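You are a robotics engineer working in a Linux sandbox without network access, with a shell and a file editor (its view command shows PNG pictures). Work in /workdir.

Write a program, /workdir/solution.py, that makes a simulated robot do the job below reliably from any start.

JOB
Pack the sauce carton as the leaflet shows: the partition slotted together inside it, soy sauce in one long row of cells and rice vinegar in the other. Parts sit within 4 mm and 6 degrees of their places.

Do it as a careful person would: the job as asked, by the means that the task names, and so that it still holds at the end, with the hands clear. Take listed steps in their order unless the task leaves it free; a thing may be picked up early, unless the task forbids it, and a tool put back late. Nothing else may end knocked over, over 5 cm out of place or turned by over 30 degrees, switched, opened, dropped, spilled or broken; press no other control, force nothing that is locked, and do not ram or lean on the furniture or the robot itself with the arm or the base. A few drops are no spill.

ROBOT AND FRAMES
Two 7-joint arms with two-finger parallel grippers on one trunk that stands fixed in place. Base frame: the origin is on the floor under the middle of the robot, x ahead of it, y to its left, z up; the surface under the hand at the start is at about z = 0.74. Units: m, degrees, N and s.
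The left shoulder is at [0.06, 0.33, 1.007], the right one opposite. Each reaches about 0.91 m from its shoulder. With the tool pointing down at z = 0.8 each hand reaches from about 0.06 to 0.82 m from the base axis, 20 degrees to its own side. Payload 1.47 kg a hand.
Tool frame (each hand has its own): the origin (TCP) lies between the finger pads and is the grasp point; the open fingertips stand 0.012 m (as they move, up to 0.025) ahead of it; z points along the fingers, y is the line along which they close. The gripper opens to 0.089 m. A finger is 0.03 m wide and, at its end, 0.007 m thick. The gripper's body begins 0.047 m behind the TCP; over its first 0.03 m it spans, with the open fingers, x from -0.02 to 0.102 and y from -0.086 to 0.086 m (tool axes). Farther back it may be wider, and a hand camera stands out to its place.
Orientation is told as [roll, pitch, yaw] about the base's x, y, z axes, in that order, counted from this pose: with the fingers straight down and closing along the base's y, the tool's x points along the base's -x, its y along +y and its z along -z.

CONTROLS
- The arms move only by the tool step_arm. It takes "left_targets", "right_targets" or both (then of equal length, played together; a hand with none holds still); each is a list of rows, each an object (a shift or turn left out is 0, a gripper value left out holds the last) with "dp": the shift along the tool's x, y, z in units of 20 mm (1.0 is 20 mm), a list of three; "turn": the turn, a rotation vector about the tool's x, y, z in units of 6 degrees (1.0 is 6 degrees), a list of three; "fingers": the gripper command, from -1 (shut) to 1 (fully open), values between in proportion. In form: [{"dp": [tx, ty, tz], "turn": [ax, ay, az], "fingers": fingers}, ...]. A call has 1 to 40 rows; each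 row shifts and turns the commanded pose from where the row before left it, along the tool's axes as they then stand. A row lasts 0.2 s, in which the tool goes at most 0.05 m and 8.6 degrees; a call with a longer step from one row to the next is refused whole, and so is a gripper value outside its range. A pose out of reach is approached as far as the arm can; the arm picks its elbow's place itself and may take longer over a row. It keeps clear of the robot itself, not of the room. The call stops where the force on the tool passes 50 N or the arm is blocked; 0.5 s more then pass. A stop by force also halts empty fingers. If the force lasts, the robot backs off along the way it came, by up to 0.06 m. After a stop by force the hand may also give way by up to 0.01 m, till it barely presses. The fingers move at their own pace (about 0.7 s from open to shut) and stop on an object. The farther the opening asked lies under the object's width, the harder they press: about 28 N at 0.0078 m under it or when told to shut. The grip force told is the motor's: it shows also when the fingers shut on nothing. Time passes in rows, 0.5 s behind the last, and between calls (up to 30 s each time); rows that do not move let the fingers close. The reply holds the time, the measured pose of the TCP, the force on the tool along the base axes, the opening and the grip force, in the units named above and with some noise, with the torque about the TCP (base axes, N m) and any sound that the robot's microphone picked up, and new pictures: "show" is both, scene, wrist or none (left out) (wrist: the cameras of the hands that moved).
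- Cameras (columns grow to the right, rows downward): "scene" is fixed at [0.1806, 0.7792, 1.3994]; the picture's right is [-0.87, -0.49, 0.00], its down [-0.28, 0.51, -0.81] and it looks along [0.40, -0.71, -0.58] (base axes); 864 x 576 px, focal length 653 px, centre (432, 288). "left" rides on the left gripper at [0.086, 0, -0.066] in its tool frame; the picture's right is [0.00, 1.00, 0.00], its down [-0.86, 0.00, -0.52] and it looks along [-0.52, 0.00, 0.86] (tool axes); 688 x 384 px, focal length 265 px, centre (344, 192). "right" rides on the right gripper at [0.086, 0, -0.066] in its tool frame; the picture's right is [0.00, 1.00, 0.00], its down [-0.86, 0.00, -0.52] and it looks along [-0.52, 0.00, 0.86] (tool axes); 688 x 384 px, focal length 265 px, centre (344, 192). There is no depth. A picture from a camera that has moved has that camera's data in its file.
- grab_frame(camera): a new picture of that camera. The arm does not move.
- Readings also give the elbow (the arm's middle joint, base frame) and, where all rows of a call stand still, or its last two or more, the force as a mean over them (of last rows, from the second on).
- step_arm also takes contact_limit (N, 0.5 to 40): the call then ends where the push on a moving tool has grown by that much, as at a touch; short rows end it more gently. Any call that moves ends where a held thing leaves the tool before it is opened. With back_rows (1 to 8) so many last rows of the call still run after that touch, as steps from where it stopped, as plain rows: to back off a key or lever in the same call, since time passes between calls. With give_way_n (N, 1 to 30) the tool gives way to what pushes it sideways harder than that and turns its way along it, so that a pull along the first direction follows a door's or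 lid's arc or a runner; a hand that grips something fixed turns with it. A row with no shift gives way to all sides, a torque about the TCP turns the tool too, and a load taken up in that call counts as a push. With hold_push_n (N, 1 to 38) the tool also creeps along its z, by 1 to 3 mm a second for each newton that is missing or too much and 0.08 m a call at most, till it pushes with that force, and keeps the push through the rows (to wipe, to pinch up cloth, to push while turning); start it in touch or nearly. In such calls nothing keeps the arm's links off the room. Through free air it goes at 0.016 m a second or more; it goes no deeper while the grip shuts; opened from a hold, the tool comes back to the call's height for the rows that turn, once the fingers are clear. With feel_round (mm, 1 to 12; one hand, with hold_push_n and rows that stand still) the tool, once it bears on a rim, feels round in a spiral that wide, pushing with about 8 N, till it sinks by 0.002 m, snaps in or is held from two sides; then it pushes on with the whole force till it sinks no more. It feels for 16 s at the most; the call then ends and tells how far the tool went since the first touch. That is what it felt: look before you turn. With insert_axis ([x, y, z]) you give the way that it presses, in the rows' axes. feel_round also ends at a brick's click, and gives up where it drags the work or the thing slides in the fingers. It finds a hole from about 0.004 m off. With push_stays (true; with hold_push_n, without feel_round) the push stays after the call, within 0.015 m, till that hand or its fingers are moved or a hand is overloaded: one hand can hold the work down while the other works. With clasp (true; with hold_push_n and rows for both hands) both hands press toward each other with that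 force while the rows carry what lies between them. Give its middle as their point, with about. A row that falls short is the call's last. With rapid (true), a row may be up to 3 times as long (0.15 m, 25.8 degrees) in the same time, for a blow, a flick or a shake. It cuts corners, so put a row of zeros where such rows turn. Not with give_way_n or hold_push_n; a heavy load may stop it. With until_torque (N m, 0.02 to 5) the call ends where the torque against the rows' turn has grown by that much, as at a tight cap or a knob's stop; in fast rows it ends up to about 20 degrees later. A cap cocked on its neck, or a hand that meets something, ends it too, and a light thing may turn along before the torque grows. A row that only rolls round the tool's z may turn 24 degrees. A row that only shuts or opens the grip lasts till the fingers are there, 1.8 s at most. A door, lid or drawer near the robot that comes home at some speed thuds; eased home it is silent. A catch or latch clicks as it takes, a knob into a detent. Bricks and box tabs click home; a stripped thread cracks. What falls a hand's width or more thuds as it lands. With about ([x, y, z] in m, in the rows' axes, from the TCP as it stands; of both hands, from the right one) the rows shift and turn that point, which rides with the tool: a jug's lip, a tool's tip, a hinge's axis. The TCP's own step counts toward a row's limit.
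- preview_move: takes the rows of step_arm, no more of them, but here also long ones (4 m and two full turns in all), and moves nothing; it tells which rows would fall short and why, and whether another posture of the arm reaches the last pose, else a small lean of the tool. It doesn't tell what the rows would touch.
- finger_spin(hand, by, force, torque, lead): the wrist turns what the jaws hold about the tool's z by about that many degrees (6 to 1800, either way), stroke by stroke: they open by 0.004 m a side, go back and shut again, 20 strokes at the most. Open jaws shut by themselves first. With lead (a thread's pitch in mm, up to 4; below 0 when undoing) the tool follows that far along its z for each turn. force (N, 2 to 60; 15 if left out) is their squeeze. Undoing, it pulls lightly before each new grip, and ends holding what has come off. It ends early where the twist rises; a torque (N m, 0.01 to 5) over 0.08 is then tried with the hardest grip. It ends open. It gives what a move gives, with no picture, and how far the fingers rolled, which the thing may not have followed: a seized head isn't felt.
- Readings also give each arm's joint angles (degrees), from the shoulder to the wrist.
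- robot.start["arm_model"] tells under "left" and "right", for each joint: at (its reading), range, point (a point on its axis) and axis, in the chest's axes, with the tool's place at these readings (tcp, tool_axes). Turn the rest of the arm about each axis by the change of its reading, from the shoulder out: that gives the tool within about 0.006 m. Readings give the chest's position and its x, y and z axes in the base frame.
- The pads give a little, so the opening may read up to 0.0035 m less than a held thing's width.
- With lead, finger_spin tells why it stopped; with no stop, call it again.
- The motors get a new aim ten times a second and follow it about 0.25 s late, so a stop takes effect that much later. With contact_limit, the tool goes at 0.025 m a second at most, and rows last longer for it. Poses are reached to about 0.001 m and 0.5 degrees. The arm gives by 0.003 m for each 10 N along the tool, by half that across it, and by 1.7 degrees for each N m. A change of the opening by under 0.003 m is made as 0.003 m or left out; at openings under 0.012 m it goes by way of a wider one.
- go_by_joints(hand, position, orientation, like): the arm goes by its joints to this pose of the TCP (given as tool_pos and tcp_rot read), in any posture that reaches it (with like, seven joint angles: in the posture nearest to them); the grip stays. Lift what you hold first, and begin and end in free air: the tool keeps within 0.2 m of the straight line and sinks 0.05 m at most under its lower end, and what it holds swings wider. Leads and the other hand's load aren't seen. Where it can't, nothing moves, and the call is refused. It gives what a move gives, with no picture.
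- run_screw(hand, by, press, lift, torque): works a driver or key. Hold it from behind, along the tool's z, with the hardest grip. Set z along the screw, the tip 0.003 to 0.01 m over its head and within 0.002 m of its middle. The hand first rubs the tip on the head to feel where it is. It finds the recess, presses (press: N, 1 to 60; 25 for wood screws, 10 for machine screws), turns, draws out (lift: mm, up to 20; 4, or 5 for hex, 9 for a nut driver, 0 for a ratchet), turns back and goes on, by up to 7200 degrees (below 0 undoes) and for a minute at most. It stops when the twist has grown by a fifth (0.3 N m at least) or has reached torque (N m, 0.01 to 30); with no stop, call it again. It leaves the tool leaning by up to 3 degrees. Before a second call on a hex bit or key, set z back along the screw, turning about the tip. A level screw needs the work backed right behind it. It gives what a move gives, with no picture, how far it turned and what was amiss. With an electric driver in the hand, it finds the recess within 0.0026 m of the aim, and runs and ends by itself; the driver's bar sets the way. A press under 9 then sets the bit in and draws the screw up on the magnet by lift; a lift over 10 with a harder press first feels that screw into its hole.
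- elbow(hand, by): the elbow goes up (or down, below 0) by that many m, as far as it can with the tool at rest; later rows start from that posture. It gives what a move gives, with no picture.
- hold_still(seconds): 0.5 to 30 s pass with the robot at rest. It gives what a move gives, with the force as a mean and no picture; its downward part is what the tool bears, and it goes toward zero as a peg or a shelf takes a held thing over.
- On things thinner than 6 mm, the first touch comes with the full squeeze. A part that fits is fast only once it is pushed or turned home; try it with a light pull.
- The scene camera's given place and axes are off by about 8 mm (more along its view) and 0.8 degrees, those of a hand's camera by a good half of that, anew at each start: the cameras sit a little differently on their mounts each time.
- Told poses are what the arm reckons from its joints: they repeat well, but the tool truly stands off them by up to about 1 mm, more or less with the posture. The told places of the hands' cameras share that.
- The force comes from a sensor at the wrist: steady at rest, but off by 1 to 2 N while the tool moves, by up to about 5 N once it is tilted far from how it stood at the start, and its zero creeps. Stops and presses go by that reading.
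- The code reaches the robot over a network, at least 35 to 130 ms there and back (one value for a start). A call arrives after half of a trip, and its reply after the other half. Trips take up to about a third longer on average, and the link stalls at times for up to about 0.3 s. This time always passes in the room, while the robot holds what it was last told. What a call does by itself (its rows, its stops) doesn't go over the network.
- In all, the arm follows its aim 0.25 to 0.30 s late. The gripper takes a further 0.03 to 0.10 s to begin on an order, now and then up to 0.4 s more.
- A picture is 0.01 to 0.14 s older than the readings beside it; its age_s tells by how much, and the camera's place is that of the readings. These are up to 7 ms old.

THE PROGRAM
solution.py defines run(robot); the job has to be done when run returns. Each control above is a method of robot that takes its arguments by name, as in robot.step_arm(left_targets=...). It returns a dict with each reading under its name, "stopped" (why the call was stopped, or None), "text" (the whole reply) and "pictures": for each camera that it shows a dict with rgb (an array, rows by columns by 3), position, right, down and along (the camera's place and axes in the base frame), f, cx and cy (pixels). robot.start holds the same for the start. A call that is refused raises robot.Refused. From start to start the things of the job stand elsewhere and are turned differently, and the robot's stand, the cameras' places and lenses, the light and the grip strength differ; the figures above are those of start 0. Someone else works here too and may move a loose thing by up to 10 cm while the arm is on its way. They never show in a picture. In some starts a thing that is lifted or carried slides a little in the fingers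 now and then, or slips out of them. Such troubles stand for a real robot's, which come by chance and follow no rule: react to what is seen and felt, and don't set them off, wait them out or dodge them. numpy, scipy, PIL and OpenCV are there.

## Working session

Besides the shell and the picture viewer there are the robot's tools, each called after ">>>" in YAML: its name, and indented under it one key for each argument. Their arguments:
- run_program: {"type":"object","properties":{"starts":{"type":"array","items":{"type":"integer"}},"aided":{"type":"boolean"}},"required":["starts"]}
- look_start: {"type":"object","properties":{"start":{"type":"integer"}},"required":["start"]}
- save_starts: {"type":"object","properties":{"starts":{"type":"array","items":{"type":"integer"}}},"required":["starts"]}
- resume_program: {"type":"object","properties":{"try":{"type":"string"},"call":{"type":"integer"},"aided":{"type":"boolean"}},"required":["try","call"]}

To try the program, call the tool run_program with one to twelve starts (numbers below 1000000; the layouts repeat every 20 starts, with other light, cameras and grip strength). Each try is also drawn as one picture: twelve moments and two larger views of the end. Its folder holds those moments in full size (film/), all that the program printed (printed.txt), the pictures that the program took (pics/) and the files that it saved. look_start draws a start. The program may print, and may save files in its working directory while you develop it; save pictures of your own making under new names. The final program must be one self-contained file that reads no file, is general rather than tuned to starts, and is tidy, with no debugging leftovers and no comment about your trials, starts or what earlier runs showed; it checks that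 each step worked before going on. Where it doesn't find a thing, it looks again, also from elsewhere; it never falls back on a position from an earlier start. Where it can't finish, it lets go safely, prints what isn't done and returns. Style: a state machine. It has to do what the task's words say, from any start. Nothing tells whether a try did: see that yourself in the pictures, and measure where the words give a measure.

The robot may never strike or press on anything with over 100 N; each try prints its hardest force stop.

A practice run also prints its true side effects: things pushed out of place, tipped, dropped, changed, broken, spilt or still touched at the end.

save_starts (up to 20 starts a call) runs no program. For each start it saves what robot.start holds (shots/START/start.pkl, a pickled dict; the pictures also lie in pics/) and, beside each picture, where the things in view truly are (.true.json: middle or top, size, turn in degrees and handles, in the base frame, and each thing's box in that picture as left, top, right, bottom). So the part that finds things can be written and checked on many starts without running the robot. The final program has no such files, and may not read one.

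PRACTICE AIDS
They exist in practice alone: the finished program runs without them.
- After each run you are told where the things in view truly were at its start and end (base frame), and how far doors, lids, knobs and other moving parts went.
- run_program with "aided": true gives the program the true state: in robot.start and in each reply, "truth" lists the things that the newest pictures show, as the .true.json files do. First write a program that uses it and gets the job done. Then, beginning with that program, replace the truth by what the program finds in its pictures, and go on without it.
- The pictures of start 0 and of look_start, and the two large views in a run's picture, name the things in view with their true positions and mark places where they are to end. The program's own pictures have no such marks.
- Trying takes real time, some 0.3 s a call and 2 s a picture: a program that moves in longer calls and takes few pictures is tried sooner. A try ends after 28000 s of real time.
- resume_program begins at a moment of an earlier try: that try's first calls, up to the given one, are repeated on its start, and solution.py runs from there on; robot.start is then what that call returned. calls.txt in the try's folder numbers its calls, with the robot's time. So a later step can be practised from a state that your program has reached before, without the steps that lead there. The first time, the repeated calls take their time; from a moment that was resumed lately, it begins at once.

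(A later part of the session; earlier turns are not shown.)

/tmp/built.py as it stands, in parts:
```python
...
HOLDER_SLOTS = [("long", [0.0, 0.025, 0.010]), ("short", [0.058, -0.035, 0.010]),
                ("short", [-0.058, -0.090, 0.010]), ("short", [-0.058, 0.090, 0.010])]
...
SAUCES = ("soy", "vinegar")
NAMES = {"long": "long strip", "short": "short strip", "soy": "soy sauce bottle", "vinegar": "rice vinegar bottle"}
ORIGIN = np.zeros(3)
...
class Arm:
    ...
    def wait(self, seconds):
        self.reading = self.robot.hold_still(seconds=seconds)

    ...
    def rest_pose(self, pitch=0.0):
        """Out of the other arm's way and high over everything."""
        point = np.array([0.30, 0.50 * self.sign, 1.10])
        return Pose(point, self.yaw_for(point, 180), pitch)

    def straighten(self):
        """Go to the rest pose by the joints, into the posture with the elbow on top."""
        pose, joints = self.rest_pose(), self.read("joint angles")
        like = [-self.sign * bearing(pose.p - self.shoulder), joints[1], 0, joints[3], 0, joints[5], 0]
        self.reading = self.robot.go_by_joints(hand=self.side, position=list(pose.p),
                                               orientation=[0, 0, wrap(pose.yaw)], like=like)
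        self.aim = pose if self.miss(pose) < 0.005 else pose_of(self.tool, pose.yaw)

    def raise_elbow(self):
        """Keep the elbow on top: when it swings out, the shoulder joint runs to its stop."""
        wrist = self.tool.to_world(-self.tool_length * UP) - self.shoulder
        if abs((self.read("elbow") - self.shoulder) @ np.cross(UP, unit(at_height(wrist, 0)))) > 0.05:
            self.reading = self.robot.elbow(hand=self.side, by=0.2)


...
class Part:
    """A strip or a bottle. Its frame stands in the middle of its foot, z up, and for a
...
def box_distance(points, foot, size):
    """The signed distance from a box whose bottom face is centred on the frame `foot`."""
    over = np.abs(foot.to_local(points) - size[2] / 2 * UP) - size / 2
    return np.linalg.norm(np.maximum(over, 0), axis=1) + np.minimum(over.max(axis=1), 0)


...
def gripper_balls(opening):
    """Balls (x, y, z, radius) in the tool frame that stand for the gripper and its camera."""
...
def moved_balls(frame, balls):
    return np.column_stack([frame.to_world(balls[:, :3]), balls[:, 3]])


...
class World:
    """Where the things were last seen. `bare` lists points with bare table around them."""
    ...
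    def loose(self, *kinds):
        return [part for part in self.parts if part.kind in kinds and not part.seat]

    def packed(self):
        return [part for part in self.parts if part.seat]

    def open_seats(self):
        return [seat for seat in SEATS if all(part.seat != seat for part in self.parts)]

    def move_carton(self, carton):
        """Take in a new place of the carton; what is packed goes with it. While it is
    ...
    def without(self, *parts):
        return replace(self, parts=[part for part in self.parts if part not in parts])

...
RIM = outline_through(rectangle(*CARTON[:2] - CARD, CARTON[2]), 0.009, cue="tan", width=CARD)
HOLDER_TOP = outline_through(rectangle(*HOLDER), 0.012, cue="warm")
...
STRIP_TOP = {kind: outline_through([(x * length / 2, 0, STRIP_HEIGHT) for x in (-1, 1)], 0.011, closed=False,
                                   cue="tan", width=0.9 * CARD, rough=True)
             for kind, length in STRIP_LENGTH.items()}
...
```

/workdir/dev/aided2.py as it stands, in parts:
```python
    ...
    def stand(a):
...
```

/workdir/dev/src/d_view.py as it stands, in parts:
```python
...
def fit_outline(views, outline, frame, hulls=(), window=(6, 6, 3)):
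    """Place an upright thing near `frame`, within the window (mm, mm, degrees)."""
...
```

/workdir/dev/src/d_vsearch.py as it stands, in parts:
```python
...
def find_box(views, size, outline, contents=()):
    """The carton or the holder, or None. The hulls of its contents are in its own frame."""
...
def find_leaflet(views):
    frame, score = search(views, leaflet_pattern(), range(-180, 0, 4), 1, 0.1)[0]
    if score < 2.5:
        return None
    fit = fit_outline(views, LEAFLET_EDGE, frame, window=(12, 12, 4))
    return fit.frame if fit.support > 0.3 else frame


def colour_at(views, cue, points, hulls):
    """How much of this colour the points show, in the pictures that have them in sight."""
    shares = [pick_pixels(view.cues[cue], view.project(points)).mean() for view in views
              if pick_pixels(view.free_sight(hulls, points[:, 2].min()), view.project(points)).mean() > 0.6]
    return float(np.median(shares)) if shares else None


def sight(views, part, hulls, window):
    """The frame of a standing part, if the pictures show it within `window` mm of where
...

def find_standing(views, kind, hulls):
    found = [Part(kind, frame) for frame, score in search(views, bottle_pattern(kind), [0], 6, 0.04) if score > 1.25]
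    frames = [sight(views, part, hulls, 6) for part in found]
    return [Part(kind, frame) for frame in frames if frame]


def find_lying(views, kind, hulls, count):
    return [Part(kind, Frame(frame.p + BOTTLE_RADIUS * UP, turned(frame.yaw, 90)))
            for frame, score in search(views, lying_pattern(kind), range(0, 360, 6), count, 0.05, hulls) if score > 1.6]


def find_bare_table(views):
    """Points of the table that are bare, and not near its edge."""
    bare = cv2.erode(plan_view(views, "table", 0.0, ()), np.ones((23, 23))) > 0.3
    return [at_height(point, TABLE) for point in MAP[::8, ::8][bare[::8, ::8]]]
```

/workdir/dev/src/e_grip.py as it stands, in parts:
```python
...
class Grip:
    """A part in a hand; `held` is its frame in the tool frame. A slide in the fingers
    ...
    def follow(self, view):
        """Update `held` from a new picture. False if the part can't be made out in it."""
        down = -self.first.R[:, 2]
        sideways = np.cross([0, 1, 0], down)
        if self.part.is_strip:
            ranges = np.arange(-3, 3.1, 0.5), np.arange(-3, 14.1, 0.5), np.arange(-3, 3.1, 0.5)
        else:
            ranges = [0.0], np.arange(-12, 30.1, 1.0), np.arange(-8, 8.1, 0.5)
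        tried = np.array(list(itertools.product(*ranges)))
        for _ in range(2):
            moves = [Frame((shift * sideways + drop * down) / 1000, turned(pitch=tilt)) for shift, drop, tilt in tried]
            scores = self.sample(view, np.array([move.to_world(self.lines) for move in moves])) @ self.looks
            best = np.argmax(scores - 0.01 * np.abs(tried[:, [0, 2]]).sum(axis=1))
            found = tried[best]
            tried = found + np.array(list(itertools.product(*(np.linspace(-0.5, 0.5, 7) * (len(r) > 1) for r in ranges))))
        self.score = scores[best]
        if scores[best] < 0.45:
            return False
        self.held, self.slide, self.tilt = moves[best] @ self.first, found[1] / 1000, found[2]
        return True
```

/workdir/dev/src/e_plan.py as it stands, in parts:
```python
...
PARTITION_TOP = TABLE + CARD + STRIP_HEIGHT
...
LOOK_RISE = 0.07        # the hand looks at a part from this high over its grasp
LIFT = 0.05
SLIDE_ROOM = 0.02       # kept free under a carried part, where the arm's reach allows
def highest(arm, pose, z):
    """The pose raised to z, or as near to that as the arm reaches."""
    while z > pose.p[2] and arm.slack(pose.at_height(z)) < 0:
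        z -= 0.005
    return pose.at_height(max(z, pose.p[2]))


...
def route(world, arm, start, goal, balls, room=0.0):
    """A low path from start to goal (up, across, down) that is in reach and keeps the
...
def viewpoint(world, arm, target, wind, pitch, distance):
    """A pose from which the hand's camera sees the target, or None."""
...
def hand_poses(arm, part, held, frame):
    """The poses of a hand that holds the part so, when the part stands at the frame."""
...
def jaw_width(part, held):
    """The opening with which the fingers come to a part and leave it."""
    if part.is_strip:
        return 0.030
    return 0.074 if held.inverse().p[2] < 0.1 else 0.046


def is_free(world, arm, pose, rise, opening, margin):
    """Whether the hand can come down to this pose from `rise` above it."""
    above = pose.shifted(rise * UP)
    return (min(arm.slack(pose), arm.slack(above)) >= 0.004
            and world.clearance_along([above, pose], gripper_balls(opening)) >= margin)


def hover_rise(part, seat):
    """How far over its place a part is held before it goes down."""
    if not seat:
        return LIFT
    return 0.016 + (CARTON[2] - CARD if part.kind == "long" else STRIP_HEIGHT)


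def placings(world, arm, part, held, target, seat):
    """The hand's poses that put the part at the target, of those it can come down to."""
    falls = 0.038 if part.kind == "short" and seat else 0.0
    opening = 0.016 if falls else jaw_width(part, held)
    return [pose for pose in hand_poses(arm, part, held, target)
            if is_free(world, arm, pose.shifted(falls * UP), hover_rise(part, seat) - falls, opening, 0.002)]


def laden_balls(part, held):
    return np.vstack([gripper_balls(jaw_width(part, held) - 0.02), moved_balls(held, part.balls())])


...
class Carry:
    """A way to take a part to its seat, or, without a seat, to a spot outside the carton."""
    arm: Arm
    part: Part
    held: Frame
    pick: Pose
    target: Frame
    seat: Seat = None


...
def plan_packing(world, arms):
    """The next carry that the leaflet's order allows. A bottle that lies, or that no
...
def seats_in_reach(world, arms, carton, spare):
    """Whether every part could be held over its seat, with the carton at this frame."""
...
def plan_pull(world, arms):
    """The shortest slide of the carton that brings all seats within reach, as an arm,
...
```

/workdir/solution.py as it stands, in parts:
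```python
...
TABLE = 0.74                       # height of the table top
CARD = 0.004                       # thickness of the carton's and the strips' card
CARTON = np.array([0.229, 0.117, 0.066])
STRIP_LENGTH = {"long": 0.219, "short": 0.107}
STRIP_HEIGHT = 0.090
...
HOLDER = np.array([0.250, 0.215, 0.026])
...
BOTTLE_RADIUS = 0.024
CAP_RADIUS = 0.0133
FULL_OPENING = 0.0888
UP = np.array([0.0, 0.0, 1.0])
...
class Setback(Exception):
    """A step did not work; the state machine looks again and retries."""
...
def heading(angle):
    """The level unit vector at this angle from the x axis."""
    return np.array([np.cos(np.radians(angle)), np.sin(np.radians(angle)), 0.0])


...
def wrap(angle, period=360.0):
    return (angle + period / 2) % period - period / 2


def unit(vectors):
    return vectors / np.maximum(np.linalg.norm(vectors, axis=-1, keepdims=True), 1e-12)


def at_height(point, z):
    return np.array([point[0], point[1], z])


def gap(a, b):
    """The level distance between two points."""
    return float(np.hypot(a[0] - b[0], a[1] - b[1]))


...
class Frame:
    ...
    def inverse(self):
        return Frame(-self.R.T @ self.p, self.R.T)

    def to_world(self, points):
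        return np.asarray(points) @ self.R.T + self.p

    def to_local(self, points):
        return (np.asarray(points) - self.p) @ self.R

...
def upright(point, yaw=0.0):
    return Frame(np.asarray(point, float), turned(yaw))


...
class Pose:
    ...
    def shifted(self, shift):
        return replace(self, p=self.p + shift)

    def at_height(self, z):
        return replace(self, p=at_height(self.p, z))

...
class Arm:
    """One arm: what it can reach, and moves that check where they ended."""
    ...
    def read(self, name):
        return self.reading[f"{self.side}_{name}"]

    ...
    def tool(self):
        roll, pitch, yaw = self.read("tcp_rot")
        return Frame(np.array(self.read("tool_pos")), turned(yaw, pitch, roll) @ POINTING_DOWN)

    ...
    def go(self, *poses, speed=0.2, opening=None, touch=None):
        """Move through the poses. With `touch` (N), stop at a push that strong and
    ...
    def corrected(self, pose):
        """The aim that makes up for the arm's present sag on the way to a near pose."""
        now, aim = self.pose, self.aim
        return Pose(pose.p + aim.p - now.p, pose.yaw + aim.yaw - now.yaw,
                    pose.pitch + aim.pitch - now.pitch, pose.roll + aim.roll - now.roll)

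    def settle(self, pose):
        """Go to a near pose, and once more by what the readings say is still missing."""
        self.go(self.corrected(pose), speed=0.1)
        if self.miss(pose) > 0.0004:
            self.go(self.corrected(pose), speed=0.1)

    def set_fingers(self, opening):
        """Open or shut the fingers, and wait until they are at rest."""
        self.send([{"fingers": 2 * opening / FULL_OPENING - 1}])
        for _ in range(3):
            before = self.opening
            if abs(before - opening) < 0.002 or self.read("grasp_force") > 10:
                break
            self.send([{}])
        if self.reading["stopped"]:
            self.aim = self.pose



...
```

```bash
cd /workdir; python3 - <<'E'
def sub(path, old, new, count=1):
    s=open(path).read(); assert old in s, (path, old); open(path,'w').write(s.replace(old,new,count))
G='dev/src/e_grip.py'
sub(G,'np.arange(-12, 30.1, 1.0)','np.arange(-2, 30.1, 1.0)')
sub(G,'scores - 0.01 * np.abs(tried[:, [0, 2]]).sum(axis=1))','scores - np.abs(tried) @ [0.01, 0.002, 0.01])')
P='dev/src/e_plan.py'
sub(P,'''    pick: Pose
    target: Frame
''','''    pick: Pose
    target: Frame
''')
E
cat > dev/src/f_packer.py <<'E'
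# ----------------------------------------------------------------------------------
# The state machine
# ----------------------------------------------------------------------------------
class State(Enum):
    SET_OUT = auto()        # both arms to their rest poses
    SURVEY = auto()         # look over the table; find the carton, the holder and the leaflet
    EXAMINE = auto()        # look closer, calibrate the cameras, take stock of the parts
    CHOOSE = auto()         # plan the next step of the leaflet
    PULL_CARTON = auto()    # slide the empty carton into reach
    PICK = auto()
    CARRY = auto()
    INSERT = auto()
    RELEASE = auto()
    CHECK = auto()          # see that the part is in its place
    RECOVER = auto()        # get clear after a setback
    INSPECT = auto()        # look over the full carton
    FINISH = auto()         # let go of anything held, and clear the hands
    DONE = auto()


# Rounds of table points to look at, each with the wrist's wind. A later round is made
# only while something is missing.
SURVEY_ROUNDS = [
    (180, {"right": [(0.53, -0.48), (0.79, -0.36), (0.56, -0.07)], "left": [(0.59, 0.39), (0.77, 0.10), (0.50, -0.02)]}),
    (215, {"right": [(0.42, -0.28), (0.68, -0.60), (0.76, -0.12)], "left": [(0.44, 0.24), (0.74, 0.42), (0.64, -0.06)]}),
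    (140, {"right": [(0.44, -0.58), (0.66, -0.30), (0.60, 0.06)], "left": [(0.46, 0.54), (0.68, 0.24), (0.46, 0.04)]}),
]
CARTON_VIEWS = [(75, 12, 0.27), (180, 20, 0.25), (285, 12, 0.27)]     # wind, pitch, distance
SPARE_VIEWS = [(120, 25, 0.29), (240, 25, 0.29), (180, 35, 0.31)]
HOLDER_VIEWS = [(180, 20, 0.27), (95, 15, 0.25)]
PLACE_TOLERANCE = 0.0035
TURN_TOLERANCE = 4.5
MAX_SETBACKS = 25


class Packer:
    def __init__(self, robot):
        self.robot = robot
        self.arms = [Arm(robot, "left"), Arm(robot, "right")]
        self.arm = self.arms[0]     # the one at work; the other one rests
        self.world = World()
        self.views = []
        self.rounds = 0             # of looking, since anything was last moved
        self.setbacks = 0
        self.carry = None
        self.grip = None
        self.blocked = 0            # times that the held part has failed to go in
        self.faults = []

    def run(self):
        state = State.SET_OUT
        while state is not State.DONE:
            try:
                state = getattr(self, state.name.lower())()
            except (Setback, self.robot.Refused) as setback:
                print(f"{state.name}: {setback}")
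                self.setbacks += 1
                state = State.RECOVER if self.setbacks <= MAX_SETBACKS + 3 else State.FINISH

    # ---- Moving and looking --------------------------------------------------------
    def travel(self, arm, goal, opening=None):
        laden = self.grip and arm is self.carry.arm
        balls = laden_balls(self.grip.part, self.grip.held) if laden else gripper_balls(max(arm.opening, opening or 0))
        path = route(self.world, arm, arm.aim, goal, balls, SLIDE_ROOM if laden else 0.0)
        if not path:
            raise Setback(f"the {arm.side} arm has no free way")
        arm.go(*path, opening=opening)
        arm.raise_elbow()

    def rest(self, arm):
        self.travel(arm, arm.rest_pose(arm.aim.pitch if self.grip and arm is self.carry.arm else 0.0))

    def use(self, arm):
        if arm is not self.arm:
            self.rest(self.arm)
        self.arm = arm

    def look_at(self, arm, target, ways):
        """Pictures of the target, in those of the ways (wind, pitch, distance) that the arm can take."""
        views = []
        for pose in filter(None, (viewpoint(self.world, arm, target, *way) for way in ways)):
            self.use(arm)
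            self.travel(arm, pose, FULL_OPENING)
            views.append(arm.look())
        return views

    def free_arms(self):
        """The arms that hold nothing, the one at work first."""
        arms = [arm for arm in self.arms if not (self.grip and arm is self.carry.arm)]
        return sorted(arms, key=lambda arm: arm is not self.arm)

    def hulls(self, *without):
        """What may hide things, the part in the hand included."""
        held = Part(self.grip.part.kind, self.carry.arm.tool @ self.grip.held).hulls() if self.grip else []
        return self.world.without(*without).hulls() + held

    def refit_carton(self, views, window):
        """Place the carton anew; False if it is not within `window` mm of where it was."""
        fit = fit_outline(views, RIM, self.world.carton, self.hulls(), (window, window, window / 2))
        if fit.seen >= 12 and fit.support > 0.6:
            self.world.move_carton(fit.frame)
        return fit.seen < 12 or fit.support > 0.6

    def refit_holder(self, views, window):
        """Place the holder anew, and the strips in it along with it."""
        world = self.world
        fit = fit_outline(views, HOLDER_TOP, world.holder, self.hulls(), (window, window, window / 2))
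        if fit.seen >= 12 and fit.support > 0.4:
            for part in world.loose(*STRIP_LENGTH):
                part.frame = fit.frame @ world.holder.inverse() @ part.frame
            world.holder = fit.frame

    def check_bystanders(self, view):
        """A setback if the picture shows bare table where a loose bottle should stand."""
        for part in self.world.loose(*SAUCES):
            core = part.frame.to_world([[0, 0, z] for z in np.arange(0.02, 0.14, 0.01)])
            if (colour_at([view], "table", core, self.hulls(part)) or 0) > 0.6:
                raise Setback(f"a {NAMES[part.kind]} has moved")

    def needs(self, *kinds):
        """How many parts of these kinds are neither packed, nor held, nor found."""
        held = self.grip is not None and self.grip.part.kind in kinds
        return sum(seat.kind in kinds for seat in self.world.open_seats()) - len(self.world.loose(*kinds)) - held

    def look_again(self, missing):
        if self.rounds < len(SURVEY_ROUNDS):
            return State.SURVEY
        self.faults.append(missing)
        return State.FINISH

    # ---- Finding the things --------------------------------------------------------
    def set_out(self):
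        for arm in self.arms:
            arm.straighten()
        return State.SURVEY

    def survey(self):
        world = self.world
        if self.rounds == 0:
            self.views = []
        wind, points = SURVEY_ROUNDS[self.rounds]
        for arm in self.free_arms():
            for point in points[arm.side]:
                self.views += self.look_at(arm, at_height(point, TABLE), [(wind, 31, 0.47)])
        self.rounds += 1
        contents = [world.carton.to_local(hull) for part in world.packed() for hull in part.hulls()]
        carton = find_box(self.views, CARTON, RIM, contents)
        if not carton:
            return self.look_again("the carton was not found")
        world.move_carton(carton)
        world.leaflet = find_leaflet(self.views) or world.leaflet
        holder = find_box(self.views, HOLDER, HOLDER_TOP)
        if not holder and world.open_seats() and world.open_seats()[0].kind in STRIP_LENGTH:
            return self.look_again("the strip holder was not found")
        world.holder = holder or world.holder
        return State.EXAMINE

    def examine(self):
        world, close = self.world, []
        strips_to_go = any(seat.kind in STRIP_LENGTH for seat in world.open_seats())
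        for arm in self.free_arms():
            nearest_to_holder = arm is min(self.arms, key=lambda arm: gap(arm.shoulder, world.holder.p))
            views = []
            if not arm.calibrated or not close:
                views += self.look_at(arm, world.carton.p + CARTON[2] * UP, CARTON_VIEWS)
            if strips_to_go and nearest_to_holder:
                views += self.look_at(arm, world.holder.p + STRIP_HEIGHT * UP, HOLDER_VIEWS)
            if not arm.calibrated:
                views += self.calibrate(arm, views)
            close += views
        if not self.refit_carton(close, 16):
            return self.look_again("the carton was not found")
        self.take_stock(self.views + close, close, strips_to_go)
        return State.CARRY if self.grip else State.CHOOSE

    def calibrate(self, arm, close):
        """Calibrate a hand's camera; returns the pictures that it took in addition."""
        world, more = self.world, []
        for ways in ([], SPARE_VIEWS):
            more += self.look_at(arm, world.carton.p + CARTON[2] * UP, ways)
            views = [view for view in self.views if view.side == arm.side] + close + more
            mount = calibrate(views, [(RIM, world.carton), (HOLDER_TOP, world.holder)], self.hulls())
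            if mount:
                arm.mount, arm.calibrated = mount, True
                return more
        raise Setback(f"the {arm.side} camera does not see enough of the carton")

    def take_stock(self, views, close, strips_to_go):
        world = self.world
        world.parts = world.packed()
        world.leaflet = find_leaflet(views) or world.leaflet
        world.bare = find_bare_table(views)
        for seat in world.open_seats():
            if seat.kind == world.open_seats()[0].kind and not self.grip:
                frame = sight(close, Part(seat.kind, seat.frame(world.carton)), self.hulls(), 3)
                world.parts += [Part(seat.kind, frame, seat)] if frame else []
        if strips_to_go:
            self.refit_holder(close, 16)
            fillings = [[sight_slot(close, holder, *slot) for slot in HOLDER_SLOTS]
                        for holder in (world.holder, world.holder @ upright(ORIGIN, 180))]
            world.parts += max(([part for part in filling if part] for filling in fillings), key=len)
        hulls = self.hulls()
        for kind in SAUCES:
            found = [part for part in find_standing(views, kind, hulls)
                     if all(gap(part.frame.p, other.frame.p) > 0.02 for other in world.packed() if not other.is_strip)]
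            world.parts += found[:self.needs(kind)]
        for kind in SAUCES:
            world.parts += find_lying(views, kind, self.hulls(), self.needs(kind)) if self.needs(kind) else []

    # ---- Choosing ------------------------------------------------------------------
    def choose(self):
        world = self.world
        if not world.open_seats():
            return State.INSPECT
        if self.needs(*NAMES) and self.rounds < len(SURVEY_ROUNDS) and self.rounds:
            return State.SURVEY
        if not world.packed() and not seats_in_reach(world, self.arms, world.carton, 0.006):
            return State.PULL_CARTON
        self.carry = plan_packing(world, self.arms)
        if not self.carry:
            kind = world.open_seats()[0].kind
            return self.look_again(f"the next {NAMES[kind]} " + ("is out of reach" if world.loose(kind) else "was not found"))
        return State.PICK

    def pull_carton(self):
        """Hook the shut fingers behind a wall and draw the carton along."""
        plan = plan_pull(self.world, self.arms)
        if not plan:
            return self.look_again("the carton is out of reach")
        arm, pose, shift = plan
        self.use(arm)
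        self.rounds = 0
        self.travel(arm, pose.shifted(LOOK_RISE * UP), 0.0)
        before = self.world.carton
        if not self.refit_carton([arm.look()], 8) or gap(before.p, self.world.carton.p) > 0.005:
            raise Setback("the carton has moved")
        if arm.go(pose, pose.shifted(shift), touch=8):
            raise Setback("the carton does not slide")
        back = pose.shifted(shift - 0.008 * unit(shift))
        arm.go(back, back.shifted(LOOK_RISE * UP), speed=0.08)
        return State.SURVEY

    # ---- Handling one part ---------------------------------------------------------
    def pick(self):
        carry, world = self.carry, self.world
        arm, part = carry.arm, carry.part
        self.use(arm)
        self.rounds = 0
        self.travel(arm, carry.pick.shifted(LOOK_RISE * UP), jaw_width(part, carry.held))
        view = arm.look()
        self.locate(part, view)
        self.check_bystanders(view)
        pick = min(hand_poses(arm, part, carry.held, part.frame), key=lambda pose: abs(pose.yaw - carry.pick.yaw))
        if not is_free(world.without(part), arm, pick, 0.04, arm.opening, 0.0):
            raise Setback(f"the {NAMES[part.kind]} can't be taken as planned")
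        arm.settle(pick.shifted(0.04 * UP))
        if arm.go(arm.corrected(pick), touch=6):
            raise Setback(f"the hand met something on its way down to the {NAMES[part.kind]}")
        arm.set_fingers(0.0)
        view = arm.look()
        if not self.is_holding(part):
            raise Setback(f"the fingers missed the {NAMES[part.kind]}")
        part.frame = pick.frame @ carry.held
        off = arm.tool.p - pick.p
        hand = replace(pick, p=arm.tool.p - (off @ pick.frame.R[:, 1]) * pick.frame.R[:, 1], pitch=arm.pose.pitch)
        self.grip, self.blocked = Grip(part, hand.frame.inverse() @ part.frame, view), 0
        world.parts.remove(part)
        arm.go(arm.aim.shifted(LIFT * UP), speed=0.05)
        return State.CARRY

    def locate(self, part, view):
        """Place the part anew from the picture taken just over it."""
        if part.is_lying:
            time_to_roll = [view, self.arm.look()]
            found = [find_lying([view], part.kind, self.hulls(part), 1) for view in time_to_roll]
            middles = [parts[0].frame.to_world(0.07 * UP) for parts in found if parts] + [part.frame.to_world(0.07 * UP)]
            frame = found[1][0].frame if len(middles) == 3 and np.ptp(middles, axis=0).max() < 0.02 else None
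        else:
            if part.is_strip and box_distance(part.frame.p[None], self.world.holder, HOLDER)[0] < 0:
                self.refit_holder([view], 5)
            frame = sight([view], part, self.hulls(part), 10)
        if not frame:
            raise Setback(f"the {NAMES[part.kind]} is not where it was")
        part.frame = frame

    def is_holding(self, part):
        width = CARD if part.is_strip else 2 * (BOTTLE_RADIUS if part.is_lying else CAP_RADIUS)
        return abs(self.carry.arm.opening - width) < (0.0025 if part.is_strip else 0.005)

    def follow_part(self):
        """Take a picture and see how the part sits in the fingers. One that hangs badly
        is taken back to where it stood, to be gripped anew."""
        carry, grip = self.carry, self.grip
        view = carry.arm.look()
        if not self.is_holding(grip.part):
            raise Setback(f"the {NAMES[grip.part.kind]} has slipped out")
        if not grip.part.is_lying and not (grip.follow(view) and abs(grip.tilt) < 4 and grip.slide < 0.02):
            self.turn_back()
        return view

    def turn_back(self):
        if self.carry.seat:
            self.carry.seat, self.carry.target, self.blocked = None, self.grip.part.frame, 0

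    def placing(self):
        """The hand's pose that puts the held part in its place, as things stand now."""
        carry, grip = self.carry, self.grip
        if carry.seat:
            carry.target = carry.seat.frame(self.world.carton)
        poses = placings(self.world, carry.arm, grip.part, grip.held, carry.target, carry.seat)
        if not poses:
            raise Setback(f"the {NAMES[grip.part.kind]} can't be put in its place")
        if gap(carry.arm.aim.p, poses[0].p) < 0.015:
            return min(poses, key=lambda pose: abs(pose.yaw - carry.arm.aim.yaw))
        return poses[0]

    def carry_part(self):
        carry, arm = self.carry, self.carry.arm
        self.use(arm)
        self.follow_part()
        seat, hover = carry.seat, self.placing().shifted(hover_rise(carry.part, carry.seat) * UP)
        self.travel(arm, highest(arm, hover, hover.p[2] + SLIDE_ROOM))
        view = self.follow_part()
        if seat and not self.refit_carton([view], 6):
            self.rounds = 0
            self.setbacks += 1
            return State.SURVEY
        return State.INSERT if carry.seat is seat else State.CARRY

    def insert(self):
        """Lower the part until it touches. If that is too early, go up and aim anew."""
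        carry, grip, arm = self.carry, self.grip, self.carry.arm
        part, rise = grip.part, hover_rise(grip.part, carry.seat)
        place = self.placing()
        if part.is_strip:
            place = place.shifted((0, 0.0015, -0.0015, 0.003, -0.003)[self.blocked] * heading(place.yaw))
        arm.settle(place.shifted((rise - 0.008) * UP))
        arm.go(arm.corrected(place.shifted(-(max(grip.slide, 0) + 0.004 + 0.01 * part.is_lying) * UP)),
               touch=2.5 if part.is_strip else 4.0)
        if arm.tool.p[2] - place.p[2] < self.gap_allowed():
            return State.RELEASE
        self.blocked += 1
        arm.go(arm.corrected(place.shifted(rise * UP)), speed=0.05)
        if self.blocked == (5 if part.is_strip else 2):
            self.blocked, grip.failures = 0, grip.failures + 1
            raise Setback(f"the {NAMES[part.kind]} does not go down into its place")
        return State.CARRY

    def gap_allowed(self):
        """How early the touch may come: a part may have slid down in the fingers, and
        with a short strip it is the fingers that meet the long one."""
        if self.grip.part.kind == "short" and self.carry.seat:
            return 0.048
        return 0.012 if self.grip.part.is_strip else 0.030

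    def release(self):
        carry, arm, part = self.carry, self.carry.arm, self.carry.part
        if part.kind == "long" and carry.seat:
            self.let_stand(arm, part)
        falls = part.kind == "short" and carry.seat
        arm.set_fingers(0.016 if falls else jaw_width(part, carry.held))
        self.grip = None
        part.frame = carry.target
        self.world.parts.append(part)
        arm.go(highest(arm, arm.aim, arm.aim.p[2] + (0.04 if falls else LOOK_RISE)), speed=0.08)
        if falls:
            self.press_home(arm)
        return State.CHECK

    def let_stand(self, arm, part):
        """The long strip stands on its 4 mm edge and tips easily. Ease the fingers open
        round it, and shut them again for as long as it comes to rest against one."""
        standing = upright(at_height(arm.tool.p, TABLE + CARD), arm.pose.yaw)

        def offset():
            fit = fit_outline([arm.look()], STRIP_TOP["long"], standing, window=(0, 9, 0))
            return standing.to_local(fit.frame.p)[1] if fit.support > 0.5 else np.nan

        held_at = offset()
        for attempt in range(14):
            for opening, seconds in ((0.007, 2.0), (0.0125, 1.5)):
                arm.set_fingers(opening)
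                arm.wait(seconds)
            first = offset()
            if abs(first - held_at) < 0.0022 and abs(offset() - first) < 0.0004:
                return
            arm.set_fingers(0.0)
            if attempt % 2:
                down = arm.aim
                arm.go(down.shifted(0.004 * UP), speed=0.04)
                arm.go(down.shifted(-0.003 * UP), touch=2.5)
        raise Setback("the long strip does not stand by itself")

    def press_home(self, arm):
        """Press lightly on the crossing, and feel that the short strip is all the way down."""
        arm.set_fingers(0.0)
        above = arm.aim
        tips = moved_balls(above.frame, gripper_balls(0.0)[:12])
        flush = above.shifted((PARTITION_TOP - (tips[:, 2] - tips[:, 3]).min()) * UP)
        arm.go(flush.shifted(-0.003 * UP), touch=3.0)
        self.proud = arm.tool.p[2] - flush.p[2]
        arm.go(above, speed=0.08, opening=0.030)

    def check(self):
        carry, arm, part = self.carry, self.carry.arm, self.carry.part
        view = arm.look()
        if carry.seat and not self.refit_carton([view], 6):
            raise Setback("the carton has moved")
        frame = sight([view], part, self.hulls(part), 8)
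        if not frame:
            raise Setback(f"the {NAMES[part.kind]} does not stand where it was put")
        part.frame = frame
        if carry.seat:
            if self.is_seated(part, carry.seat):
                part.seat = carry.seat
            else:
                print(f"CHECK: the {NAMES[part.kind]} is off its place")
                self.setbacks += 1
                if part.kind == "short":
                    part.seat = carry.seat
        self.check_bystanders(view)
        return State.CHOOSE

    def is_seated(self, part, seat):
        place = seat.frame(self.world.carton)
        turn = abs(wrap(part.frame.yaw - place.yaw, 180)) if part.is_strip else 0.0
        return gap(part.frame.p, place.p) < PLACE_TOLERANCE and turn < TURN_TOLERANCE

    # ---- Setbacks and the end ------------------------------------------------------
    def recover(self):
        arm = self.arm
        arm.wait(1.5)
        self.rounds = 0
        if self.grip and not self.is_holding(self.grip.part):
            self.grip = None
        laden = self.grip and arm is self.carry.arm
        if not laden and self.carry and arm is self.carry.arm and arm.read("grasp_force") > 10:
            arm.set_fingers(jaw_width(self.carry.part, self.carry.held))
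        arm.go(highest(arm, arm.aim, 1.0), speed=0.08)
        arm.raise_elbow()
        if not self.grip:
            return State.SURVEY if self.setbacks <= MAX_SETBACKS else State.FINISH
        self.grip.failures += 1
        if self.grip.failures >= 2 or self.setbacks > MAX_SETBACKS:
            self.turn_back()
        return State.CARRY

    def inspect(self):
        world = self.world
        views = self.look_at(self.arm, world.carton.p + STRIP_HEIGHT * UP, [(180, 31, 0.27), (130, 25, 0.27), (230, 25, 0.27)])
        if not self.refit_carton(views, 6):
            raise Setback("the carton has moved")
        self.faults = []
        for part in world.packed():
            frame = sight(views, part, self.hulls(part), 6)
            if not frame or not self.is_seated(Part(part.kind, frame), part.seat):
                self.faults.append(f"a {NAMES[part.kind]} is not seen in its place")
        return State.FINISH

    def finish(self):
        for step in (self.let_go, *(lambda arm=arm: self.rest(arm) for arm in self.arms)):
            try:
                step()
            except (Setback, self.robot.Refused) as setback:
                print(f"FINISH: {setback}")
        left = [NAMES[seat.kind] for seat in self.world.open_seats()]
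        self.faults += [f"{left.count(name)} x {name} not packed" for name in NAMES.values() if name in left]
        print("Not done: " + "; ".join(self.faults) if self.faults else "The carton is packed.")
        return State.DONE

    def let_go(self):
        """Set down what is still held, straight below, and open the fingers."""
        if self.grip:
            arm, grip, self.grip = self.carry.arm, self.grip, None
            arm.go(arm.aim.shifted((TABLE - (arm.tool @ grip.held).p[2]) * UP), touch=3.0)
            arm.set_fingers(jaw_width(grip.part, grip.held))
            arm.go(highest(arm, arm.aim, 1.0), speed=0.08)


def run(robot):
    Packer(robot).run()
E
python3 - <<'E'
def sub(path, old, new, count=1):
    s=open(path).read(); assert old in s, (path, old); open(path,'w').write(s.replace(old,new,count))
F='/workdir/dev/src/f_packer.py'
s=open(F).read()
s=s.replace('self.carry.','self.job.').replace('self.carry,','self.job,').replace('self.carry ','self.job ').replace('self.carry:','self.job:').replace('def carry_part','def carry')
s=s.replace('carry, world = ','job, world = ').replace('carry, grip','job, grip').replace('carry, arm','job, arm')
import re
s=re.sub(r'(?<![A-Za-z_])carry\.','job.',s)
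open(F,'w').write(s)
sub('/workdir/dev/src/d_vsearch.py','''def find_standing(''','''def sight_slot(views, holder, kind, slot):
    """The strip in this slot of the holder, or None."""
    part = Part(kind, holder @ upright(slot))
    return part if any(sight([view], part, (), 3) for view in views) else None


def find_standing(''')
E
cat > dev/wrap.py <<'E'


# ---- development wrapper (not part of the solution) ----
import pickle, time, traceback
KIND={'long partition strip':'long','short partition strip':'short','soy sauce bottle':'soy','rice vinegar bottle':'vinegar'}
def run(robot):
    log=open('log.txt','w'); shots=[]; st={'truth':robot.start.get('truth',[]),'t':0,'state':''}; seen={}
    def P(*a): print(*a,file=log,flush=True)
    class Proxy:
        start=robot.start; Refused=robot.Refused
        def __getattr__(s,n):
            def f(**k):
                r=getattr(robot,n)(**k); st['truth']=r.get('truth',[]); st['t']=r.get('t',st['t']); st['n']=st.get('n',0)+1
                if r.get('stopped') and 'as much as was asked' not in r['stopped']: P('      stop:',r['stopped'][:150])
                if 'heard' in r['text']: P('      ',[l for l in r['text'].split('\n') if 'heard' in l])
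                return r
            return f
    look0=Arm.look
    def look(a):
        v=look0(a); pic=dict(a.reading['pictures'][a.side]); pic['rgb']=cv2.imencode('.png',pic['rgb'])[1]
        shots.append(dict(cam=a.side,tag=st['state'],pic=pic,truth=st['truth'],p=a.tool.p,R=a.tool.R,w=a.opening,mount=(a.mount.p,a.mount.R),t=st['t'])); return v
    Arm.look=look
    pk=Packer(Proxy())
    def tf(t): return upright(np.array(t['centre'])-t['size'][2]/2*UP,t['yaw'])
    def near(kind,p): 
        c=[t for t in st['truth'] if KIND.get(t['name'])==kind]
        return min(c,key=lambda t:np.linalg.norm(tf(t).p-p)) if c else None
    def err(part,seat):
        c=[t for t in st['truth'] if 'carton' in t['name']]; t=near(part.kind,part.frame.p)
        est=seat.frame(pk.world.carton); s='seen %s'%np.round(est.to_local(part.frame.p)[:2]*1e3,1)+(' %.1f'%wrap(part.frame.yaw-est.yaw,180) if part.is_strip else '')
        if not c or not t: return s
        C=upright(at_height(c[0]['centre'],TABLE),pk.world.carton.yaw+wrap(c[0]['yaw']-pk.world.carton.yaw,180)); f=seat.frame(C)
        return s+' TRUE %s tilt %d'%(np.round(f.to_local(tf(t).p)*1e3,1),t['tilt'])+(' yaw %d'%wrap(t['yaw']-f.yaw,180) if part.is_strip else '')
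    def hook(name):
        f=getattr(pk,name)
        def g():
            st['state']=name+(' '+pk.job.part.kind if pk.job and name in('pick','carry','insert','release','check') else ''); t0=time.process_time(); n0=len(shots)
            try: r=f()
            except Exception as e:
                P(f'  !! {name} t={st["t"]} call {st.get("n")} shot {len(shots)-1}: {e!r}',np.round(pk.arm.tool.p,3)); raise
            W=pk.world; j=pk.job
            if name in('survey','examine'): P(name,'t',st['t'],'cpu %.1f'%(time.process_time()-t0),'shots',n0,len(shots)-1,'carton',W.carton and (np.round(W.carton.p[:2],3),round(W.carton.yaw)),{k:len(W.loose(k)) for k in NAMES},'packed',len(W.packed()),'lying',sum(p.is_lying for p in W.parts),'leaflet',W.leaflet is not None,'->',r.name)
            elif name=='choose' and r is State.PICK: P(j.part.kind,np.round(j.part.frame.p[:2],3),j.seat and (j.seat.along,),j.arm.side,'pitch %d wind %d'%(round(j.pick.pitch),j.arm.wind(j.pick)),'t',st['t'],'call',st['n'],'shot',len(shots))
            elif name=='carry' and pk.grip and (abs(pk.grip.slide)>0.0015 or abs(pk.grip.tilt)>0.7 or r is not State.INSERT): P('    carry slide %.1f tilt %.1f score %.2f'%(pk.grip.slide*1e3,pk.grip.tilt,getattr(pk.grip,'score',9)),r.name,'shot',len(shots)-1)
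            elif name=='insert' and r is not State.RELEASE: P('    blocked',pk.blocked,'shot',len(shots)-1,'call',st['n'])
            elif name=='release' and len(shots)-n0>3: P('    stand looks',len(shots)-n0)
            elif name=='check' and j.seat: P('    ',err(j.part,j.seat),'proud %.1f'%(pk.proud*1e3) if j.part.kind=='short' else '','' if j.part.seat else 'NOT SEATED')
            elif name=='inspect': P('inspect',pk.faults,'shot',len(shots)-1); [P('   end',p.kind,err(p,p.seat)) for p in W.packed()]
            elif name in('recover','pull_carton','finish') or (name=='choose' and r is not State.INSPECT): P(name,'->',r.name,'t',st['t'],pk.faults)
            return r
        setattr(pk,name,g)
    for s in State:
        if s is not State.DONE: hook(s.name.lower())
    try: pk.run()
    except Exception: P(traceback.format_exc()); print('CRASH')
    pickle.dump(shots,open('shots.pkl','wb'))
E
cat > dev/build.sh <<'E'
#!/bin/bash
cd /workdir; cat dev/src/*.py > /tmp/final.py
if [ "$1" == final ]; then cp /tmp/final.py solution.py; else cat /tmp/final.py dev/wrap.py $2 > solution.py; fi
python3 -m pyflakes /tmp/final.py 2>/dev/null; python3 -c "import ast;ast.parse(open('solution.py').read())"; wc -l solution.py
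E
chmod +x dev/build.sh; dev/build.sh; grep -n "carry" dev/src/f_packer.py
```

```text
1689 solution.py
317:    def carry(self):
```

>>> run_program:
  starts: [41,42]
  aided: true

```text
start 41: the program ran to its end; ended at 496 s after 274 calls; force stops 0; side effects: none; picture: runs/017_start41/film.png
truly, at the start (base frame, m): open sauce carton middle [0.627, 0.089, 0.773], turned 77.0 degrees; long partition strip middle [0.562, 0.367, 0.795], turned -92.0 degrees; short partition strip middle [0.501, 0.311, 0.795], turned -92.0 degrees; short partition strip middle [0.629, 0.424, 0.795], turned -92.0 degrees; short partition strip middle [0.449, 0.428, 0.795], turned -92.0 degrees; soy sauce bottle middle [0.482, -0.005, 0.815], turned 28.0 degrees; soy sauce bottle middle [0.472, -0.266, 0.815], turned -9.0 degrees; soy sauce bottle middle [0.593, -0.191, 0.815], turned 25.0 degrees; soy sauce bottle middle [0.415, -0.408, 0.815], turned 141.0 degrees; rice vinegar bottle middle [0.563, -0.108, 0.815], turned 3.0 degrees; rice vinegar bottle middle [0.818, -0.315, 0.815], turned 178.0 degrees; rice vinegar bottle middle [0.661, -0.271, 0.815], turned 98.0 degrees; rice vinegar bottle middle [0.709, -0.144, 0.815], turned 57.0 degrees; strip holder middle [0.537, 0.368, 0.753], turned -92.0 degrees
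truly, at the end (base frame, m): open sauce carton middle [0.628, 0.089, 0.773], turned 77.0 degrees; long partition strip middle [0.629, 0.089, 0.789], turned 78.0 degrees; short partition strip middle [0.629, 0.089, 0.789], turned 166.0 degrees; short partition strip middle [0.617, 0.034, 0.789], turned 167.0 degrees; short partition strip middle [0.64, 0.144, 0.789], turned 168.0 degrees; soy sauce bottle middle [0.675, 0.165, 0.819], turned 29.0 degrees; soy sauce bottle middle [0.649, 0.057, 0.819], turned 15.0 degrees; soy sauce bottle middle [0.663, 0.112, 0.819], turned 47.0 degrees; soy sauce bottle middle [0.638, 0.0, 0.819], turned -177.0 degrees; rice vinegar bottle middle [0.619, 0.178, 0.819], turned 22.0 degrees; rice vinegar bottle middle [0.581, 0.015, 0.819], turned -150.0 degrees; rice vinegar bottle middle [0.594, 0.069, 0.819], turned 130.0 degrees; rice vinegar bottle middle [0.607, 0.124, 0.819], turned 81.0 degrees; strip holder middle [0.537, 0.368, 0.753], turned -92.0 degrees
Not done: a short strip is not seen in its place; a short strip is not seen in its place

start 42: the program ran to its end; ended at 971 s after 458 calls; force stops 0; side effects: none; picture: runs/017_start42/film.png
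truly, at the start (base frame, m): open sauce carton middle [0.39, -0.095, 0.773], turned -143.0 degrees; long partition strip middle [0.522, 0.229, 0.795], turned -75.0 degrees; short partition strip middle [0.478, 0.158, 0.795], turned -75.0 degrees; short partition strip middle [0.57, 0.302, 0.795], turned -75.0 degrees; short partition strip middle [0.396, 0.256, 0.795], turned -75.0 degrees; soy sauce bottle middle [0.565, -0.191, 0.815], turned 21.0 degrees; soy sauce bottle middle [0.518, -0.345, 0.815], turned -8.0 degrees; soy sauce bottle middle [0.353, -0.499, 0.815], turned -174.0 degrees; soy sauce bottle middle [0.41, -0.327, 0.815], turned -170.0 degrees; rice vinegar bottle middle [0.651, -0.332, 0.815], turned -94.0 degrees; rice vinegar bottle middle [0.427, -0.526, 0.815], turned -91.0 degrees; rice vinegar bottle middle [0.571, -0.49, 0.815], turned 61.0 degrees; rice vinegar bottle middle [0.296, -0.343, 0.815], turned 146.0 degrees; strip holder middle [0.497, 0.223, 0.753], turned -75.0 degrees; leaflet middle [0.795, -0.084, 0.873], turned -92.0 degrees
truly, at the end (base frame, m): open sauce carton middle [0.39, -0.095, 0.773], turned -143.0 degrees; long partition strip middle [0.391, -0.095, 0.789], turned 37.0 degrees; short partition strip middle [0.39, -0.095, 0.789], turned -53.0 degrees; short partition strip middle [0.435, -0.061, 0.789], turned -53.0 degrees; short partition strip middle [0.346, -0.129, 0.789], turned -54.0 degrees; soy sauce bottle middle [0.475, -0.067, 0.819], turned 40.0 degrees; soy sauce bottle middle [0.34, -0.168, 0.819], turned 24.0 degrees; soy sauce bottle middle [0.384, -0.136, 0.819], turned -113.0 degrees; soy sauce bottle middle [0.43, -0.101, 0.819], turned -138.0 degrees; rice vinegar bottle middle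 [0.395, -0.055, 0.819], turned -55.0 degrees; rice vinegar bottle middle [0.427, -0.526, 0.815], turned -91.0 degrees; rice vinegar bottle middle [0.35, -0.089, 0.819], turned 121.0 degrees; rice vinegar bottle middle [0.441, -0.021, 0.819], turned -171.0 degrees
Not done: the next rice vinegar bottle was not found; 1 x rice vinegar bottle not packed
```

```bash
cd /workdir; wc -l dev/src/*.py; cat runs/017_start41/log.txt; echo; cat runs/017_start42/log.txt | cut -c1-200 | tail -42
```

```text
  156 dev/src/a_head.py
  159 dev/src/b_arm.py
  165 dev/src/c_world.py
  260 dev/src/d_view.py
  149 dev/src/d_vsearch.py
   63 dev/src/e_grip.py
  200 dev/src/e_plan.py
  481 dev/src/f_packer.py
 1633 total
survey t 33.6 cpu 4.2 shots 0 5 carton (array([0.626, 0.088]), -102) {'long': 0, 'short': 0, 'soy': 0, 'vinegar': 0} packed 0 lying 0 leaflet True -> EXAMINE
examine t 83.9 cpu 5.5 shots 6 13 carton (array([0.628, 0.089]), -103) {'long': 1, 'short': 3, 'soy': 4, 'vinegar': 4} packed 0 lying 0 leaflet True -> CHOOSE
long [0.562 0.367] (0.0,) left pitch 0 wind 264 t 83.9 call 36 shot 14
    stand looks 4
     seen [-0.4 -0.3] 0.1 TRUE [0. 0. 0.] tilt 0 yaw 0  
short [0.501 0.311] (0,) left pitch 0 wind 270 t 141.1 call 66 shot 23
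     seen [-0.5  1.3] -1.5 TRUE [0.7 1.2 0. ] tilt 1 yaw -1 proud -0.5 
short [0.629 0.424] (1,) left pitch 0 wind 259 t 175.9 call 86 shot 28
     seen [-0.3 -1.2] -0.1 TRUE [ 0.9 -1.   0. ] tilt 0 yaw 0 proud -0.5 
short [0.449 0.429] (-1,) left pitch 0 wind 254 t 209.8 call 107 shot 33
     seen [ 0.2 -0.5] 0.2 TRUE [-0.7  0.   0. ] tilt 0 yaw 1 proud -0.5 
soy [ 0.482 -0.005] (-1.5,) right pitch 33 wind 179 t 242.2 call 127 shot 38
     seen [0.7 0.8] TRUE [-0.2  0.4  0. ] tilt 0  
soy [ 0.593 -0.192] (-0.5,) right pitch 25 wind 180 t 277.9 call 146 shot 43
     seen [-1.3  0.5] TRUE [-2.2  0.7  0. ] tilt 0  
soy [ 0.472 -0.266] (0.5,) right pitch 15 wind 179 t 307.3 call 163 shot 48
     seen [-1.3 -0.5] TRUE [-1.7 -0.6  0. ] tilt 0  
soy [ 0.415 -0.408] (1.5,) right pitch 0 wind 179 t 335.8 call 180 shot 53
     seen [0.6 1.2] TRUE [0.1 1.5 0. ] tilt 0  
vinegar [ 0.564 -0.108] (-1.5,) right pitch 25 wind 179 t 365.9 call 197 shot 58
     seen [-0.2  0.6] TRUE [-0.3 -0.5  0. ] tilt 0  
vinegar [ 0.709 -0.145] (-0.5,) right pitch 15 wind 180 t 392.0 call 214 shot 63
     seen [-0.9  0.6] TRUE [-1.3 -0.1  0. ] tilt 0  
vinegar [ 0.66  -0.272] (0.5,) right pitch 0 wind 180 t 419.6 call 231 shot 68
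     seen [-0.8 -0.2] TRUE [-1.  -0.4  0. ] tilt 0  
vinegar [ 0.817 -0.316] (1.5,) right pitch 25 wind 180 t 447.8 call 248 shot 73
     seen [-1.4 -1.1] TRUE [-1.7 -0.9  0. ] tilt 0  
inspect ['a short strip is not seen in its place', 'a short strip is not seen in its place'] shot 80
   end long seen [-0.4 -0.3] 0.1 TRUE [-0.2  1.   0. ] tilt 0 yaw 1
   end short seen [-0.5  1.3] -1.5 TRUE [1.  0.2 0. ] tilt 0 yaw -1
   end short seen [-0.3 -1.2] -0.1 TRUE [1.7 0.2 0. ] tilt 1 yaw 0
   end short seen [ 0.2 -0.5] 0.2 TRUE [-0.7  0.   0. ] tilt 0 yaw 1
   end soy seen [0.7 0.8] TRUE [-0.2  0.4  0. ] tilt 0
   end soy seen [-1.3  0.5] TRUE [-2.2  0.7  0. ] tilt 0
   end soy seen [-1.3 -0.5] TRUE [-1.7 -0.6  0. ] tilt 0
   end soy seen [0.6 1.2] TRUE [0.1 1.5 0. ] tilt 0
   end vinegar seen [-0.2  0.6] TRUE [-0.3 -0.5  0. ] tilt 0
   end vinegar seen [-0.9  0.6] TRUE [-1.3 -0.1  0. ] tilt 0
   end vinegar seen [-0.8 -0.2] TRUE [-1.  -0.4  0. ] tilt 0
   end vinegar seen [-1.4 -1.1] TRUE [-1.7 -0.9  0. ] tilt 0
finish -> DONE t 496.1 ['a short strip is not seen in its place', 'a short strip is not seen in its place']

short [0.478 0.158] (0,) left pitch 0 wind 127 t 289.1 call 127 shot 45
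     seen [ 0.1 -0.4] 0.3 TRUE [ 0.2 -1.4  0. ] tilt 0 yaw 0 proud -1.1 
short [0.396 0.256] (1,) left pitch 0 wind 117 t 322.0 call 147 shot 50
     seen [-0.4  1.8] 0.2 TRUE [0.5 2.  0. ] tilt 0 yaw 0 proud -1.3 
short [0.569 0.302] (-1,) left pitch 0 wind 107 t 354.4 call 167 shot 55
     seen [-0.   0.4] 0.2 TRUE [-0.1  0.2  0. ] tilt 0 yaw 0 proud -0.9 
soy [ 0.564 -0.191] (-1.5,) right pitch 0 wind 179 t 387.7 call 187 shot 60
     seen [0.1 0.1] TRUE [-0.4  0.5  0. ] tilt 0  
soy [ 0.409 -0.327] (-0.5,) right pitch 0 wind 180 t 422.7 call 206 shot 65
     seen [-0.4  0.7] TRUE [-0.2  0.6  0. ] tilt 0  
soy [ 0.352 -0.498] (0.5,) right pitch 0 wind 179 t 449.9 call 223 shot 70
     seen [0.7 0.8] TRUE [1.3 0.9 0. ] tilt 0  
choose -> SURVEY t 479.5 []
survey t 506.8 cpu 4.2 shots 75 80 carton (array([ 0.389, -0.095]), -143) {'long': 0, 'short': 0, 'soy': 0, 'vinegar': 3} packed 7 lying 0 leaflet True -> EXAMINE
examine t 525.7 cpu 5.4 shots 81 83 carton (array([ 0.39 , -0.095]), -143) {'long': 0, 'short': 0, 'soy': 1, 'vinegar': 3} packed 7 lying 0 leaflet True -> CHOOSE
choose -> SURVEY t 525.7 []
survey t 561.9 cpu 4.8 shots 84 89 carton (array([ 0.389, -0.095]), -143) {'long': 0, 'short': 0, 'soy': 1, 'vinegar': 3} packed 7 lying 0 leaflet True -> EXAMINE
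examine t 583.0 cpu 6.5 shots 90 92 carton (array([ 0.39 , -0.095]), -143) {'long': 0, 'short': 0, 'soy': 1, 'vinegar': 3} packed 7 lying 0 leaflet True -> CHOOSE
choose -> SURVEY t 583.0 []
survey t 620.8 cpu 5.5 shots 93 98 carton (array([ 0.389, -0.095]), -143) {'long': 0, 'short': 0, 'soy': 1, 'vinegar': 3} packed 7 lying 0 leaflet True -> EXAMINE
examine t 639.7 cpu 7.5 shots 99 101 carton (array([ 0.39 , -0.095]), -143) {'long': 0, 'short': 0, 'soy': 1, 'vinegar': 3} packed 7 lying 0 leaflet True -> CHOOSE
soy [ 0.517 -0.344] (1.5,) right pitch 0 wind 180 t 639.7 call 302 shot 102
     seen [-0.7  0.3] TRUE [-0.5 -0.   0. ] tilt 0  
vinegar [ 0.296 -0.343] (-1.5,) right pitch 0 wind 180 t 682.5 call 322 shot 107
     seen [-0.3 -0. ] TRUE [-0.9 -0.2  0. ] tilt 0  
vinegar [ 0.65  -0.331] (-0.5,) right pitch 0 wind 179 t 710.4 call 339 shot 112
     seen [ 0.1 -0.8] TRUE [ 0.1 -0.7  0. ] tilt 0  
vinegar [ 0.571 -0.49 ] (0.5,) right pitch 0 wind 180 t 739.5 call 356 shot 117
    carry slide 27.2 tilt -1.5 score 0.73 INSERT shot 120
vinegar [ 0.57  -0.489] (0.5,) right pitch 0 wind 180 t 764.2 call 373 shot 122
     seen [-1.5 -0.1] TRUE [ 0.2 -0.6  0. ] tilt 0  
choose -> SURVEY t 793.5 []
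survey t 821.4 cpu 4.3 shots 127 132 carton (array([ 0.391, -0.094]), -143) {'long': 0, 'short': 0, 'soy': 0, 'vinegar': 0} packed 11 lying 0 leaflet True -> EXAMINE
examine t 840.2 cpu 5.6 shots 133 135 carton (array([ 0.39 , -0.095]), -143) {'long': 0, 'short': 0, 'soy': 0, 'vinegar': 0} packed 11 lying 0 leaflet True -> CHOOSE
choose -> SURVEY t 840.2 []
survey t 877.4 cpu 5.1 shots 136 141 carton (array([ 0.391, -0.094]), -143) {'long': 0, 'short': 0, 'soy': 0, 'vinegar': 0} packed 11 lying 0 leaflet True -> EXAMINE
examine t 899.7 cpu 6.6 shots 142 144 carton (array([ 0.39 , -0.095]), -143) {'long': 0, 'short': 0, 'soy': 0, 'vinegar': 0} packed 11 lying 0 leaflet True -> CHOOSE
choose -> SURVEY t 899.7 []
survey t 937.6 cpu 5.7 shots 145 150 carton (array([ 0.39 , -0.095]), -143) {'long': 0, 'short': 0, 'soy': 0, 'vinegar': 0} packed 11 lying 0 leaflet True -> EXAMINE
examine t 956.7 cpu 7.6 shots 151 153 carton (array([ 0.39 , -0.095]), -143) {'long': 0, 'short': 0, 'soy': 0, 'vinegar': 0} packed 11 lying 0 leaflet True -> CHOOSE
choose -> FINISH t 956.7 ['the next rice vinegar bottle was not found']
finish -> DONE t 970.8 ['the next rice vinegar bottle was not found', '1 x rice vinegar bottle not packed']
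```

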